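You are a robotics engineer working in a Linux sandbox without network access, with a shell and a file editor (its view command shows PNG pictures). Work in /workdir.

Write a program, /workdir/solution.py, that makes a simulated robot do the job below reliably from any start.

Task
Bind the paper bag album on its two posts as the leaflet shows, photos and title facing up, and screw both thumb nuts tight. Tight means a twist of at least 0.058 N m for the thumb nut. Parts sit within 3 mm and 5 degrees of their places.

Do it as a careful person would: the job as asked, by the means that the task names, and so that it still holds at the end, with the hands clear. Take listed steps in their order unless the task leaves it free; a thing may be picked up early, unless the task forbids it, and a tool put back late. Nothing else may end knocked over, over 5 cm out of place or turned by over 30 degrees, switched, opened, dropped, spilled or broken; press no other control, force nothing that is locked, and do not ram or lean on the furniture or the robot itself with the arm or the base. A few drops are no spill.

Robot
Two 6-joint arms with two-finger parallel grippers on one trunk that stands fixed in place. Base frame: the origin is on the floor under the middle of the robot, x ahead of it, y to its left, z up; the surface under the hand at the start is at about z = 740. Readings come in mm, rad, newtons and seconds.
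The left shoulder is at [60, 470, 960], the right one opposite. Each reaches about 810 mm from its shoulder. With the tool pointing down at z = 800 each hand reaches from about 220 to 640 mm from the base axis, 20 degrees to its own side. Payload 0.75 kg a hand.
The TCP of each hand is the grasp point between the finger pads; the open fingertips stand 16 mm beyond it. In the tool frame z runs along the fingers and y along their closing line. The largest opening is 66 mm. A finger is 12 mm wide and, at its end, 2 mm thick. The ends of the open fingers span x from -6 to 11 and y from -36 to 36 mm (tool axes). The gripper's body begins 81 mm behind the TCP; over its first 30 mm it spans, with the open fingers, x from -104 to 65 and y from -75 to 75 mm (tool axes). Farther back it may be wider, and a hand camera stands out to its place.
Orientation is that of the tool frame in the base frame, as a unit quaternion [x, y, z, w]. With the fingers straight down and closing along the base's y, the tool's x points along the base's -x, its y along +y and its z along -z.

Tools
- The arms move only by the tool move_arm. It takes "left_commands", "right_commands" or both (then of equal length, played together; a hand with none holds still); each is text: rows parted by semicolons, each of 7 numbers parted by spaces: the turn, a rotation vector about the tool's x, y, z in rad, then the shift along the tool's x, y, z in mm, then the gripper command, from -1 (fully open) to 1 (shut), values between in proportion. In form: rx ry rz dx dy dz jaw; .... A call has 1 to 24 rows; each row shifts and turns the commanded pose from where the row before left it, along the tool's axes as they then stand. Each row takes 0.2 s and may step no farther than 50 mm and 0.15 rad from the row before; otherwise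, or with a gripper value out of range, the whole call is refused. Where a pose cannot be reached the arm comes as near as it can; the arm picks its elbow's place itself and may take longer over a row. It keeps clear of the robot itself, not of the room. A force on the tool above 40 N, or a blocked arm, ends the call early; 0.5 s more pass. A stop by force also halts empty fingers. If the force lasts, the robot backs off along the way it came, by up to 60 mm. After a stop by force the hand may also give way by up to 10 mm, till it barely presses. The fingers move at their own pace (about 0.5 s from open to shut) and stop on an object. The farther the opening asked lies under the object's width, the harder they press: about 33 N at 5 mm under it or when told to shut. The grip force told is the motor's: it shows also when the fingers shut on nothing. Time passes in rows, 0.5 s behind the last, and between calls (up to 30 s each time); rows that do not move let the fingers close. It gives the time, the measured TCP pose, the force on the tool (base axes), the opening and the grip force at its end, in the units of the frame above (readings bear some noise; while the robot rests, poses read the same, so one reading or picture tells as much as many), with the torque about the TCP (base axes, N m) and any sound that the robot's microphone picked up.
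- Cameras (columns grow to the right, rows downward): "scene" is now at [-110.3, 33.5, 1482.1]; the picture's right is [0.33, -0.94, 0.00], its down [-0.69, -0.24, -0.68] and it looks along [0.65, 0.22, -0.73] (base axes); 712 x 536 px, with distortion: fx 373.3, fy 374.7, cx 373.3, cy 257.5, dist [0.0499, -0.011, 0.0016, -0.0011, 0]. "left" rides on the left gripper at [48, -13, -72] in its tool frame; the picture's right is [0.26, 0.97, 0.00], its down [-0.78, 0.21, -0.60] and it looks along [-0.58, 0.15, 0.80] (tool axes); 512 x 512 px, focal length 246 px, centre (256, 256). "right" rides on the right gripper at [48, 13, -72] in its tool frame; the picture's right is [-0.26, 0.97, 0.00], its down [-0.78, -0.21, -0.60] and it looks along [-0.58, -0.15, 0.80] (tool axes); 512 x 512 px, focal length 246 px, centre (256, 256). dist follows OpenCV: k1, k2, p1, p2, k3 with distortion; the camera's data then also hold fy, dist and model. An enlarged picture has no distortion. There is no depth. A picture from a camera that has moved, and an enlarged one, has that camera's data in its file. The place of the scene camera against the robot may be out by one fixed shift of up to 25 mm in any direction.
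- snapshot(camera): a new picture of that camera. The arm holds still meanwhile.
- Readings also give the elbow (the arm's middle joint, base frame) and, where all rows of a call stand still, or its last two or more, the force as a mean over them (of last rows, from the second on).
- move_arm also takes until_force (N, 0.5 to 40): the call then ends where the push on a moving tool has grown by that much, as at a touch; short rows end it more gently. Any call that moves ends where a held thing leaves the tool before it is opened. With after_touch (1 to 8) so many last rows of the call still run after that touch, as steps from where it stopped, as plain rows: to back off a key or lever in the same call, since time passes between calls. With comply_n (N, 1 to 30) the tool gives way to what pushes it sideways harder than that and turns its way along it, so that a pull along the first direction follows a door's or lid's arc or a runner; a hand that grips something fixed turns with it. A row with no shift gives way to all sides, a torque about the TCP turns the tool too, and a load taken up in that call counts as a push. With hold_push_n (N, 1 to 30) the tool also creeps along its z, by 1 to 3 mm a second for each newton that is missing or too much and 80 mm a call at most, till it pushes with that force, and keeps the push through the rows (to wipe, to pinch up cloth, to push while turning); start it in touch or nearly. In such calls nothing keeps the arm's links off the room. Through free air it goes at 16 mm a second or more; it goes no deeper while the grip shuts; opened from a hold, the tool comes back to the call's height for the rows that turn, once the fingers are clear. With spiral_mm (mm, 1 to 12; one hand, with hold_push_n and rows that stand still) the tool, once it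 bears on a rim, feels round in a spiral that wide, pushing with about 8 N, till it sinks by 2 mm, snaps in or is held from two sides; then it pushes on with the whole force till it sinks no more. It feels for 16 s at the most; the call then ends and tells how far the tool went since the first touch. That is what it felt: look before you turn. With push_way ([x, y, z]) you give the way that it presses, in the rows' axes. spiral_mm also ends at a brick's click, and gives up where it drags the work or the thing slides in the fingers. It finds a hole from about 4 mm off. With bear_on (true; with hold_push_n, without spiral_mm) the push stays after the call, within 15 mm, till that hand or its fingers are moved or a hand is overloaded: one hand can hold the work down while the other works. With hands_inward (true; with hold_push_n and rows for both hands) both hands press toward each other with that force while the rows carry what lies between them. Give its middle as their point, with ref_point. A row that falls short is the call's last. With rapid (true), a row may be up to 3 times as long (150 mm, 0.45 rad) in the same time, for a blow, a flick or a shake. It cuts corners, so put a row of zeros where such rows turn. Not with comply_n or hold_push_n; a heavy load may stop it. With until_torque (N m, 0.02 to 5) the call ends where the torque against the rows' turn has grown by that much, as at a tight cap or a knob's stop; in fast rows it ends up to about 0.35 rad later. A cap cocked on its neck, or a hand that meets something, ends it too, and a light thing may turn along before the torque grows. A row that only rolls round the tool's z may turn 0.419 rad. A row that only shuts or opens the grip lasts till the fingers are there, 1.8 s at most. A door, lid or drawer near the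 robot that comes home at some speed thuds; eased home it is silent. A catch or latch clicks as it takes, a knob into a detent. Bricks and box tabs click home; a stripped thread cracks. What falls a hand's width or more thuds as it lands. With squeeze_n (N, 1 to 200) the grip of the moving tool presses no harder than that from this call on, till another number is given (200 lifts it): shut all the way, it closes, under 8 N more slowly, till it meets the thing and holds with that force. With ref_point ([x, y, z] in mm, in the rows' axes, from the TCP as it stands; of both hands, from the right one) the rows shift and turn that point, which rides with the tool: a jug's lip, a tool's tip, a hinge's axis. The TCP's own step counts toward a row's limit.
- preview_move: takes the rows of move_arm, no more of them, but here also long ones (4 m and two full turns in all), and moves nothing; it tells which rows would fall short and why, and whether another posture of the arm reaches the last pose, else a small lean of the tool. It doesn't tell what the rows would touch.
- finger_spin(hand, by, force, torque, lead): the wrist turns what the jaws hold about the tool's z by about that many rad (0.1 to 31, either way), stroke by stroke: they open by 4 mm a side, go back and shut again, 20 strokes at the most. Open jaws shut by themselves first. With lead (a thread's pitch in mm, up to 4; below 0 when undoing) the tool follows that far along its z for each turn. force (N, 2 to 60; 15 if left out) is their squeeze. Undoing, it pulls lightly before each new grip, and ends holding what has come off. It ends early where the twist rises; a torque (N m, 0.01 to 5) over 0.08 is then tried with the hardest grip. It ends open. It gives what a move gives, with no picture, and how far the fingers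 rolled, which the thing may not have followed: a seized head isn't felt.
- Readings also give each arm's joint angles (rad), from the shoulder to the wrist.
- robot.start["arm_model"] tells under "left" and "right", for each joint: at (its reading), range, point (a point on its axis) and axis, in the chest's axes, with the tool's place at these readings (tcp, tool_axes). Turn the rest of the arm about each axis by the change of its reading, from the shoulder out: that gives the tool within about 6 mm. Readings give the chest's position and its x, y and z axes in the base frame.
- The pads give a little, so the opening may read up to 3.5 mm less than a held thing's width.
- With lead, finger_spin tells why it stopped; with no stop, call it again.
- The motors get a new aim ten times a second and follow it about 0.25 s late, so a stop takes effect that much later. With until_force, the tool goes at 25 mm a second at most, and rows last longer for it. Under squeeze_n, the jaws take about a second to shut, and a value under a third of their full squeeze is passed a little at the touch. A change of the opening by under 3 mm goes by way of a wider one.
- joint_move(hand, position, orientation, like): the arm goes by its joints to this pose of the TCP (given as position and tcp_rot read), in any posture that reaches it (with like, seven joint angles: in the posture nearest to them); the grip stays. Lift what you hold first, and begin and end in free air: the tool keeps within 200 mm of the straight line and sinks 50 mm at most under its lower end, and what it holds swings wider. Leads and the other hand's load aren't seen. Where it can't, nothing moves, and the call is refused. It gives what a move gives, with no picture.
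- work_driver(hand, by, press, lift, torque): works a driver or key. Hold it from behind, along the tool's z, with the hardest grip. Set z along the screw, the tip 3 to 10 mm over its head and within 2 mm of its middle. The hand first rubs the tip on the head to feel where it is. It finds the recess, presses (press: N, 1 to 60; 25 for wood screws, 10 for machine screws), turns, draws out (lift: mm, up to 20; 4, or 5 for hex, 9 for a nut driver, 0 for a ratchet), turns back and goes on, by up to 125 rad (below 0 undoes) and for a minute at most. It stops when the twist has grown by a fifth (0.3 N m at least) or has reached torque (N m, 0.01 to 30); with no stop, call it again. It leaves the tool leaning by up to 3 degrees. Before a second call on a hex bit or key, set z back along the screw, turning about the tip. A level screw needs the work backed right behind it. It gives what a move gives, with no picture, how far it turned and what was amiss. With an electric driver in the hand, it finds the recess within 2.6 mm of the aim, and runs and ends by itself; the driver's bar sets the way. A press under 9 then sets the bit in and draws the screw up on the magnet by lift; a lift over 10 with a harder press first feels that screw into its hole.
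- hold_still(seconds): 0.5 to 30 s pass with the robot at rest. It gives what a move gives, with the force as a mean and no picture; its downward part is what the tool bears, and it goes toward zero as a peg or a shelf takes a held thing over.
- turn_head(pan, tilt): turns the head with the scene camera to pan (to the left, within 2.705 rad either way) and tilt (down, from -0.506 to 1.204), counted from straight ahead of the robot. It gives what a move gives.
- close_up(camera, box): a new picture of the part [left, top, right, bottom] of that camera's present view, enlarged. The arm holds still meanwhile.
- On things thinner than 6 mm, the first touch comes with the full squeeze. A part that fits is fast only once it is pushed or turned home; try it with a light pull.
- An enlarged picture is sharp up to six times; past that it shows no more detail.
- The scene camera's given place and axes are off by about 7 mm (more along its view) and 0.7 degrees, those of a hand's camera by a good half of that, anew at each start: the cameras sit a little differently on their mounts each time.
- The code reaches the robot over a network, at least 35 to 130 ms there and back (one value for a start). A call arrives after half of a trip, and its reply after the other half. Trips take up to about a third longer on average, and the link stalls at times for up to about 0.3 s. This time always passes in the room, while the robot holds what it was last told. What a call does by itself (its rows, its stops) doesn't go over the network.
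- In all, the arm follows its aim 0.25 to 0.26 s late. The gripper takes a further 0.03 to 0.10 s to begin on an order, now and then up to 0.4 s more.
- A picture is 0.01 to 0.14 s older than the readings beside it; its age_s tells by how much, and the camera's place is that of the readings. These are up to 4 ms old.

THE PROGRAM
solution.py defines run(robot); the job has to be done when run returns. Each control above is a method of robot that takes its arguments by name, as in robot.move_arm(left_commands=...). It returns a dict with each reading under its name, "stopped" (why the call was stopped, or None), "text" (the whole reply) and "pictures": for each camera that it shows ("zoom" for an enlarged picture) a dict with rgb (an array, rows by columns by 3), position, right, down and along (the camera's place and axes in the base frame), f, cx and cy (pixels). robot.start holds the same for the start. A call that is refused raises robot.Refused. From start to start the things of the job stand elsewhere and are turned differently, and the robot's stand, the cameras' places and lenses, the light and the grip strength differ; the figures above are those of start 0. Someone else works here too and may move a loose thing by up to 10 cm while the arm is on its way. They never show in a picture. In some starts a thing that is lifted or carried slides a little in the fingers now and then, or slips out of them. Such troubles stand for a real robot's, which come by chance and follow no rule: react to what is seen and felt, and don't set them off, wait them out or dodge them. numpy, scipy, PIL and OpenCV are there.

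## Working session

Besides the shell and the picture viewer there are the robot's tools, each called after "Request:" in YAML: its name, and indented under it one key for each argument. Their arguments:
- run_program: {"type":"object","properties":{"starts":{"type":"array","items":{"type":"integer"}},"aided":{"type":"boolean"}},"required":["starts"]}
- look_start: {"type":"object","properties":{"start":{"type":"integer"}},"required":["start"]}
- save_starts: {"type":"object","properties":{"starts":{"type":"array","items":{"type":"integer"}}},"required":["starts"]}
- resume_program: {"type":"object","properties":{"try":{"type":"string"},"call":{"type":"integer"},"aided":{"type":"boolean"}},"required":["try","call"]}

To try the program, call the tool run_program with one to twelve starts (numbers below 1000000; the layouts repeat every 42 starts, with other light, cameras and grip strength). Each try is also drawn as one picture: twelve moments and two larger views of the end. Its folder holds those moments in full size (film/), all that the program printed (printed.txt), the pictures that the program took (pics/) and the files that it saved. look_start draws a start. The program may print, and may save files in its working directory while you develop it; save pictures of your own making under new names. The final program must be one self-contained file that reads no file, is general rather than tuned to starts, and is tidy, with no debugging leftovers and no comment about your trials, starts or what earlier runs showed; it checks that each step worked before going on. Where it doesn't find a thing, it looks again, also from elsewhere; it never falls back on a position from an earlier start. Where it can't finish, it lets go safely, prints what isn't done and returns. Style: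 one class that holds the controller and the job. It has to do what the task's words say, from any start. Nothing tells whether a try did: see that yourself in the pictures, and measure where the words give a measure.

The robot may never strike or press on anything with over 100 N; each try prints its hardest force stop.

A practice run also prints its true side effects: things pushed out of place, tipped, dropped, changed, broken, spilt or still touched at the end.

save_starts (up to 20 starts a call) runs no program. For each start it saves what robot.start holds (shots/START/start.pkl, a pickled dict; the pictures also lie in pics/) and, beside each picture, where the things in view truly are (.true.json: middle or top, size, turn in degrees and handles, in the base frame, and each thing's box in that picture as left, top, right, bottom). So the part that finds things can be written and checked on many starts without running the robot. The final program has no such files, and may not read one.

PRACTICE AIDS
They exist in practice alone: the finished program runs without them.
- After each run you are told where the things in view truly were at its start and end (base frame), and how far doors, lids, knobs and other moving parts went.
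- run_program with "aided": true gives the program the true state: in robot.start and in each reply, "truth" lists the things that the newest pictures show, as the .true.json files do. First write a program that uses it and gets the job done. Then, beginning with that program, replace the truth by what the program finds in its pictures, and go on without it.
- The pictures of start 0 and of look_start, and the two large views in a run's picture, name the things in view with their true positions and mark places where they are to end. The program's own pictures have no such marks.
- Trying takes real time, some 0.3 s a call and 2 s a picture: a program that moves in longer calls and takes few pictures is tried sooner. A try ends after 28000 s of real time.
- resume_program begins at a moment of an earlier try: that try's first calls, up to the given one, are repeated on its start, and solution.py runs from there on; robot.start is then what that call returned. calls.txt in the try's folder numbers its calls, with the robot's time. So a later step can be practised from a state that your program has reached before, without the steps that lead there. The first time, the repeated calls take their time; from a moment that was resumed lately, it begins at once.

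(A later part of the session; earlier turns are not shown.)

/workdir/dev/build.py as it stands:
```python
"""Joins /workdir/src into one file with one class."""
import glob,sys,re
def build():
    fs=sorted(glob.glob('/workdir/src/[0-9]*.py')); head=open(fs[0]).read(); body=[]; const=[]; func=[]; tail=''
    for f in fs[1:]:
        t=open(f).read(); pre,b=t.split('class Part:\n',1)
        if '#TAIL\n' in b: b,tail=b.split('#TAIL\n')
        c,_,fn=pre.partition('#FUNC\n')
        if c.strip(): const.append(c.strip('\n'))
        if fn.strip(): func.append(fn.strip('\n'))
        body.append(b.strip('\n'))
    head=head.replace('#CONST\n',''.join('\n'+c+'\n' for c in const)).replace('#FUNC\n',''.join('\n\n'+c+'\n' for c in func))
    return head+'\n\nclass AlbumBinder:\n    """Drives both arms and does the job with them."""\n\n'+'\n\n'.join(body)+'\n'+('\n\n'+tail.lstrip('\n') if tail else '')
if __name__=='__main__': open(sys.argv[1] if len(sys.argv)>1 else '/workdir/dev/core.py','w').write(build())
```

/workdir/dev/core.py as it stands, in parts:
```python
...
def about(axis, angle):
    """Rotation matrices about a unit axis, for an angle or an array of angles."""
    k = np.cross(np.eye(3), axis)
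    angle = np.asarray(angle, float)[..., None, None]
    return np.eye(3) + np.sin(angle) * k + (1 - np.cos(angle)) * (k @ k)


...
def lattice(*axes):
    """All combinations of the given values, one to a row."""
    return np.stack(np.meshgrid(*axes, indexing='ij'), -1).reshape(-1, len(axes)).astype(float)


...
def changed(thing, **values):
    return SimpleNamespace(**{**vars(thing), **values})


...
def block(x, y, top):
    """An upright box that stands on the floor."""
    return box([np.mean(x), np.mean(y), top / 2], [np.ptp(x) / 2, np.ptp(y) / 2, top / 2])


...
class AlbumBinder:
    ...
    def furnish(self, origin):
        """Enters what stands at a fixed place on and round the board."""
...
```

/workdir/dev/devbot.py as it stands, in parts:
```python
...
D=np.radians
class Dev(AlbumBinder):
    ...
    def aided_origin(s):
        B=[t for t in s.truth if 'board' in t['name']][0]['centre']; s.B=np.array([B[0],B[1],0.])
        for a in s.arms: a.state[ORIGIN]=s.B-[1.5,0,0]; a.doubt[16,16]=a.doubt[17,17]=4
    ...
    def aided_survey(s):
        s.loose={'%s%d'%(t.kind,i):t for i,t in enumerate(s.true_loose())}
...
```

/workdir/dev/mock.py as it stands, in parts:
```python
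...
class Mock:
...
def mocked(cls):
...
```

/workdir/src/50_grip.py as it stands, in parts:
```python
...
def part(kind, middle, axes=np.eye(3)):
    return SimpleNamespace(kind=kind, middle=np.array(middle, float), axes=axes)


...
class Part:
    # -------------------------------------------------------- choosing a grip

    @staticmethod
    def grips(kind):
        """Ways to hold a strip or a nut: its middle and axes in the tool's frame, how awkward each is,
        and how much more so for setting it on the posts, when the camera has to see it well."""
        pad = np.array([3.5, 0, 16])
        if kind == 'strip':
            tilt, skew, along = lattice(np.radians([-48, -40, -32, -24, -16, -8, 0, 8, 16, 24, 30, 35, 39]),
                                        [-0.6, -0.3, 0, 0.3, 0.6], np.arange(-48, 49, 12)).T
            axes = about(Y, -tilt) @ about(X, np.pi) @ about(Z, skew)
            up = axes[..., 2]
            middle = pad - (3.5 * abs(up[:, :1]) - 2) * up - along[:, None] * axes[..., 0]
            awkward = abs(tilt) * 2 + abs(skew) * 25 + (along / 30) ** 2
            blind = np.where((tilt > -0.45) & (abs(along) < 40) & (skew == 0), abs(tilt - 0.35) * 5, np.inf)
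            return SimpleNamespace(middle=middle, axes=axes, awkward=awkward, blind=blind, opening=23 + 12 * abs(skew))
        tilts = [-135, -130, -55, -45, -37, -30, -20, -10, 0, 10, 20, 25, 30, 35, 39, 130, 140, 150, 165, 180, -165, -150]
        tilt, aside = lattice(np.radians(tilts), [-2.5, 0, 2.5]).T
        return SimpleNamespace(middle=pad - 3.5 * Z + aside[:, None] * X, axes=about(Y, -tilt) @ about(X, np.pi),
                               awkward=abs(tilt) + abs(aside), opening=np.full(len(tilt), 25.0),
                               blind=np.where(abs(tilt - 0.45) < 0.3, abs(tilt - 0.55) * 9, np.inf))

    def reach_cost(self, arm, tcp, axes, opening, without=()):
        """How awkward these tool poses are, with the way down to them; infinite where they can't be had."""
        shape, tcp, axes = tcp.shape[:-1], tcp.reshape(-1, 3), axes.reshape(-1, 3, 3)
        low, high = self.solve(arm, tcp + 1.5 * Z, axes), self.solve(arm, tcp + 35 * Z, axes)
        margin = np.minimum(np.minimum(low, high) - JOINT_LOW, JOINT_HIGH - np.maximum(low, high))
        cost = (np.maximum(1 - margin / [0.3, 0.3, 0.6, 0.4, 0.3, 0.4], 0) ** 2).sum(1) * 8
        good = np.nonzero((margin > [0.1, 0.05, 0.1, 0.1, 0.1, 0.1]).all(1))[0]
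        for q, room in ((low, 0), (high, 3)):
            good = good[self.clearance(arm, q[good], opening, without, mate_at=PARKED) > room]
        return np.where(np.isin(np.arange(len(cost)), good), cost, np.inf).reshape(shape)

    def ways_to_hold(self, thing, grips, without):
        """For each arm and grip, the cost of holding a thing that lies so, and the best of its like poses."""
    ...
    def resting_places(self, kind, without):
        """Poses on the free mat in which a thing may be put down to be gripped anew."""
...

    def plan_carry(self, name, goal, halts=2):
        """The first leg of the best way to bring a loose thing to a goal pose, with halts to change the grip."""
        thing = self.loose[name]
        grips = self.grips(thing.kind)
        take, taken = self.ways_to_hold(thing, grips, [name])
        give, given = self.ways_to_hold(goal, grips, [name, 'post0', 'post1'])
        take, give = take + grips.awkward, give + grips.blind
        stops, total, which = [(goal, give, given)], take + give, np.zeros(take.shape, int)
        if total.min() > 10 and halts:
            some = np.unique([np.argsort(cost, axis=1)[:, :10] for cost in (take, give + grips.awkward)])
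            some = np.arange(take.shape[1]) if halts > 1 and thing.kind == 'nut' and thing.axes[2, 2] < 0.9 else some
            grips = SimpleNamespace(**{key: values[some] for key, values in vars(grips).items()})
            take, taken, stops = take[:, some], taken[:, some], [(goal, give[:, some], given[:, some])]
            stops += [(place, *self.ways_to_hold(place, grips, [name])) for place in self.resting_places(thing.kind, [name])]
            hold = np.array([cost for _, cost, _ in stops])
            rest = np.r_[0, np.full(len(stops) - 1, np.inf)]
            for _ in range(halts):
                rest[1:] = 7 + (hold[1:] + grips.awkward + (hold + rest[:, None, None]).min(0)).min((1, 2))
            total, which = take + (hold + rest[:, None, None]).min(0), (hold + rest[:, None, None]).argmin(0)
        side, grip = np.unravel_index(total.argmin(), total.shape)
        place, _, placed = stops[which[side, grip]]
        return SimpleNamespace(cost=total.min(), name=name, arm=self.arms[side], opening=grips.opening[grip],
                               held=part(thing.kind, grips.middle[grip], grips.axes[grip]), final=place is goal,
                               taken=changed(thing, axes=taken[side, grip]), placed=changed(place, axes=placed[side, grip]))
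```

```bash
cd /workdir; python3 - <<'E'
t=open('src/50_grip.py').read()
a=t.index("    @staticmethod\n    def grips"); b=t.index("    def reach_cost")
t=t[:a]+'''    @staticmethod
    def grips(kind, shut):
        """Ways to hold a strip or a nut: its middle and axes in the tool's frame, how awkward each is,
        and how much more so for setting it on the posts, when the camera has to see it well.

        A strip may lie askew between the open fingers; it turns straight as they shut.
        """
        pad = np.array([3.5, 0, 16])
        if kind == 'strip':
            tilt, skew, along = lattice(np.radians([-48, -40, -32, -24, -16, -8, 0, 8, 16, 24, 30, 35, 39]),
                                        np.arange(-3, 4) * 0.3, np.arange(-48, 49, 12)).T
            axes = about(Y, -tilt) @ about(X, np.pi) @ about(Z, skew * (not shut))
            up = axes[..., 2]
            middle = pad - (3.5 * abs(up[:, :1]) - 2) * up - along[:, None] * axes[..., 0]
            awkward = abs(tilt) * 2 + abs(skew) * 12 + (along / 30) ** 2
            blind = np.where((tilt > -0.45) & (abs(along) < 40), abs(tilt - 0.35) * 5, np.inf)
            return SimpleNamespace(middle=middle, axes=axes, awkward=awkward, blind=blind, skew=skew,
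                                   opening=23 + (8 * abs(skew) + 18 * skew ** 2) * (not shut))
        tilts = [-135, -130, -55, -45, -37, -30, -20, -10, 0, 10, 20, 25, 30, 35, 39, 130, 140, 150, 165, 180, -165, -150]
        tilt, aside = lattice(np.radians(tilts), [-2.5, 0, 2.5]).T
        return SimpleNamespace(middle=pad - 3.5 * Z + aside[:, None] * X, axes=about(Y, -tilt) @ about(X, np.pi),
                               awkward=abs(tilt) + abs(aside), opening=np.full(len(tilt), 25.0), skew=0 * tilt,
                               blind=np.where(abs(tilt - 0.45) < 0.3, abs(tilt - 0.55) * 9, np.inf))

'''+t[b:]
a=t.index("    def plan_carry")
t=t[:a]+'''    def plan_carry(self, name, goal, halts=2):
        """The first leg of the best way to bring a loose thing to a goal pose, with halts to change the grip."""
        thing = self.loose[name]
        first, grips = self.grips(thing.kind, False), self.grips(thing.kind, True)
        take, taken = self.ways_to_hold(thing, first, [name])
        give, given = self.ways_to_hold(goal, grips, [name, 'post0', 'post1'])
        take, give, some = take + grips.awkward, give + grips.blind, np.arange(take.shape[1])
        stops, total, which = [(goal, give, given)], take + give, np.zeros(take.shape, int)
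        if total.min() > 10 and halts:
            if thing.kind == 'strip' or thing.axes[2, 2] > 0.9:
                some = np.unique([np.argsort(cost, axis=1)[:, :10] for cost in (take, give + grips.awkward)])
            grips = SimpleNamespace(**{key: values[some] for key, values in vars(grips).items()})
            take, taken, stops = take[:, some], taken[:, some], [(goal, give[:, some], given[:, some])]
            stops += [(place, *self.ways_to_hold(place, grips, [name])) for place in self.resting_places(thing.kind, [name])]
            hold = np.array([cost for _, cost, _ in stops])
            rest = np.r_[0, np.full(len(stops) - 1, np.inf)]
            for _ in range(halts):
                rest[1:] = 7 + (hold[1:] + grips.awkward + (hold + rest[:, None, None]).min(0)).min((1, 2))
            total, which = take + (hold + rest[:, None, None]).min(0), (hold + rest[:, None, None]).argmin(0)
        side, grip = np.unravel_index(total.argmin(), total.shape)
        (place, _, placed), index = stops[which[side, grip]], some[grip]
        return SimpleNamespace(cost=total.min(), name=name, arm=self.arms[side], final=place is goal,
                               opening=first.opening[index], skew=first.skew[index],
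                               held=part(thing.kind, first.middle[index], first.axes[index]),
                               taken=changed(thing, axes=taken[side, grip]), placed=changed(place, axes=placed[side, grip]))
'''
open('src/50_grip.py','w').write(t)
E
python3 dev/build.py
cat > dev/feas.py <<'E'
import sys,os,time; sys.path.insert(0,'/workdir/dev'); os.chdir('/tmp')
from mock import *
from devbot import *
ODD={22:(90,-90),25:(90,90),34:(90,90),5:(38,90)}
def world(n):
    b=mocked(Dev)(Mock(n)); b.aided_origin(); b.furnish(b.B); b.aided_survey()
    for t in b.loose.values():
        if t.kind=='nut' and n in ODD and abs(t.axes[2,2])<.95: t.axes=about(Z,D(ODD[n][1]))@about(Y,D(ODD[n][0]))
    if n in (10,16,24): b.loose['nutx']=part('nut',[130,10,764.5])
    return b
if __name__=='__main__':
  for n in (map(int,sys.argv[1:]) if sys.argv[1:] else range(42)):
    t0=time.time(); b=world(n); out=[]
    for step,slot in enumerate((3,0,2,1,4,None)):
        if slot is not None: del b.things['sheet%d'%slot]; b.top=min(811+8*step,843); b.things['stack']=block((-18,98),(-64,64),b.top+3)
        kind='strip' if step<4 else 'nut'
        goal=part('strip',[40,52,846]) if step<4 else part('nut',[75 if step==4 else 5,52,853])
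        names=[k for k,t in b.loose.items() if t.kind==kind]
        if not names: continue
        for leg in range(4):
            P={k:b.plan_carry(k,goal,0) for k in names}
            if min(p.cost for p in P.values())>10: P={k:b.plan_carry(k,goal) for k in names}
            k=min(P,key=lambda k:P[k].cost); p=P[k]; t=b.loose.pop(k)
            out.append('%s%s%.0f/%d%s%s'%(t.kind[0],p.arm.name[0].upper(),min(p.cost,99),round(np.degrees(np.arctan2(-p.held.axes[0,2],-p.held.axes[2,2]))*-1),'k%.1f'%p.skew if p.skew else '','' if p.final else '*')+(str(t.middle.astype(int))+str(round(np.degrees(np.arctan2(t.axes[1,0],t.axes[0,0])))) if p.cost>15 and not leg else ''))
            if p.final or p.cost>98: break
            b.loose[k]=p.placed
    print(n,b.B[:2].astype(int),*out,'%.0fs'%(time.time()-t0),flush=True)
E
(timeout 500 python3 dev/feas.py 3 5 17 22 25 34 40 10 > /tmp/f1.txt 2>&1 &  timeout 500 python3 dev/feas.py 20 27 19 32 33 16 24 12 37 30 7 > /tmp/f2.txt 2>&1; wait); cat /tmp/f1.txt /tmp/f2.txt
```

```text
3 [465 180] sL1/16 sL1/16 sL1/16 sL1/16 nL1/30 nL99/-135*[199 -42 746]-160 9s
5 [515 -20] sL3/35 sL3/30 sL6/24 sR12/-24* sL3/35 nL2/39 nL6/25 4s
17 [415 -70] sR2/24 sL2/30 sL2/30 sL4/24 nL1/30 nL99/-135*[145  16 764]36 8s
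22 [515  30] sL1/24 sL6/-16 sL6/24k-0.3 sR16/24k-0.3*[  88 -126  760]-11 sL1/24 nL1/30 nL9/-55* nL1/30 7s
25 [465  30] sL1/16 sL1/16 sL1/16 sL1/16 nL1/35 nR3/35 4s
34 [465 -20] sL2/24 sL2/24 sL2/24 sL2/24 nL1/30 nL1/35 3s
40 [515 -70] sL9/39 sR11/39k0.3 sL11/39 sL13/39k-0.3 nL11/39 nR11/130* nL1/35 12s
10 [415 130] sL1/16 sL1/16 sL1/16 sL2/16 nL1/30 nL15/0* nL1/30 8s
20 [465 -20] sL2/24 sL2/24 sR7/39 sR24/-32k0.9*[155 -41 760]93 sL2/24 nL1/30 nL1/30 5s
27 [465  80] sL1/16 sL1/16 sL1/16 sL99/-48k-0.9*[ 145 -100  760]81 nL1/30 nL1/30 5s
19 [465 -20] sL2/24 sL2/24 sL2/24 sL12/35k-0.6 nL1/30 nL1/30 5s
32 [515 -20] sL3/35 sL3/35 sL3/35 sL11/39k-0.6 nL2/39 nL1/30 4s
33 [515 -20] sL3/35 sL5/24 sL6/39 sL11/39k-0.6 nL2/39 nR2/35 3s
16 [465  80] sL1/16 sL1/16 sL1/16 sL1/16 nL1/30 nL99/-135*[130  10 764]0 7s
24 [465  80] sL1/16 sL1/16 sL1/16 sL1/16 nL1/30 nL99/-135*[130  10 764]0 7s
12 [465 180] sL1/16 sL1/16 sL1/16 sL2/0 nL1/30 nL10/10 6s
37 [415  80] sL1/16 sL1/16 sL1/16 sL1/16 nL1/30 nL2/25 5s
30 [465 -20] sL2/24 sL2/24 sL3/16 sL4/24 nL1/30 nL1/30 3s
7 [465 130] sL1/16 sL1/16 sL1/16 sL1/16 nL1/30 nL4/10 4s
```

```bash
cd /workdir; ls src dev runs | head -100; wc -l src/*; cat solution.py
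```

```text
dev:
__pycache__
build.py
cam0.py
core.py
d24.py
devbot.py
dry.py
exp_stack.py
feas.py
jl.py
kin.py
lib0.py
loc.py
mock.py
mont.py
ov.py
show.py
sv.py

runs:
004_start0
005_start0
006_start0
007_start13
007_start19
007_start8
008_start13
008_start8
009_start13
009_start8
010_start0
011_start0
012_start0
013_start0
014_start0
015_start1
015_start2
015_start4
016_start2
017_start0
018_start0
019_start0
020_start0
020_start5
021_start5
022_start5
023_start0
023_start4
023_start8
024_start10
024_start12
024_start16
024_start17
024_start20
024_start22
024_start25
024_start27
024_start3
024_start34
024_start40
024_start5
025_start1
025_start4
025_start8
025_start9
026_start1
027_start1
028_start1
029_start1
030_start1
031_start1

src:
00_head.py
05_init.py
10_arm.py
20_see.py
30_plan.py
40_match.py
45_survey.py
50_grip.py
60_hold.py
70_sheets.py
75_loose.py
80_nuts.py
90_job.py
  112 src/00_head.py
   24 src/05_init.py
  201 src/10_arm.py
  221 src/20_see.py
  207 src/30_plan.py
  195 src/40_match.py
  231 src/45_survey.py
  110 src/50_grip.py
   62 src/60_hold.py
   93 src/70_sheets.py
   91 src/75_loose.py
  113 src/80_nuts.py
   21 src/90_job.py
 1681 total
import sys,traceback; sys.path.insert(0,'/workdir/dev')
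from devbot import *
def run(robot):
    b=Dev(robot,'/workdir/runs/025_start%d/ck_nut1.pkl'%(1 if robot.start['t']<450 else 9))
    try:
        b.screw_nut(1); b.scene_zoom([30,0,830],90); b.show_true('nut')
    except Trouble as e: b.say('TROUBLE',traceback.format_exc()[-600:]); b.scene_zoom([0,0,780],300); print(e)
    finally: b.check('end')
```

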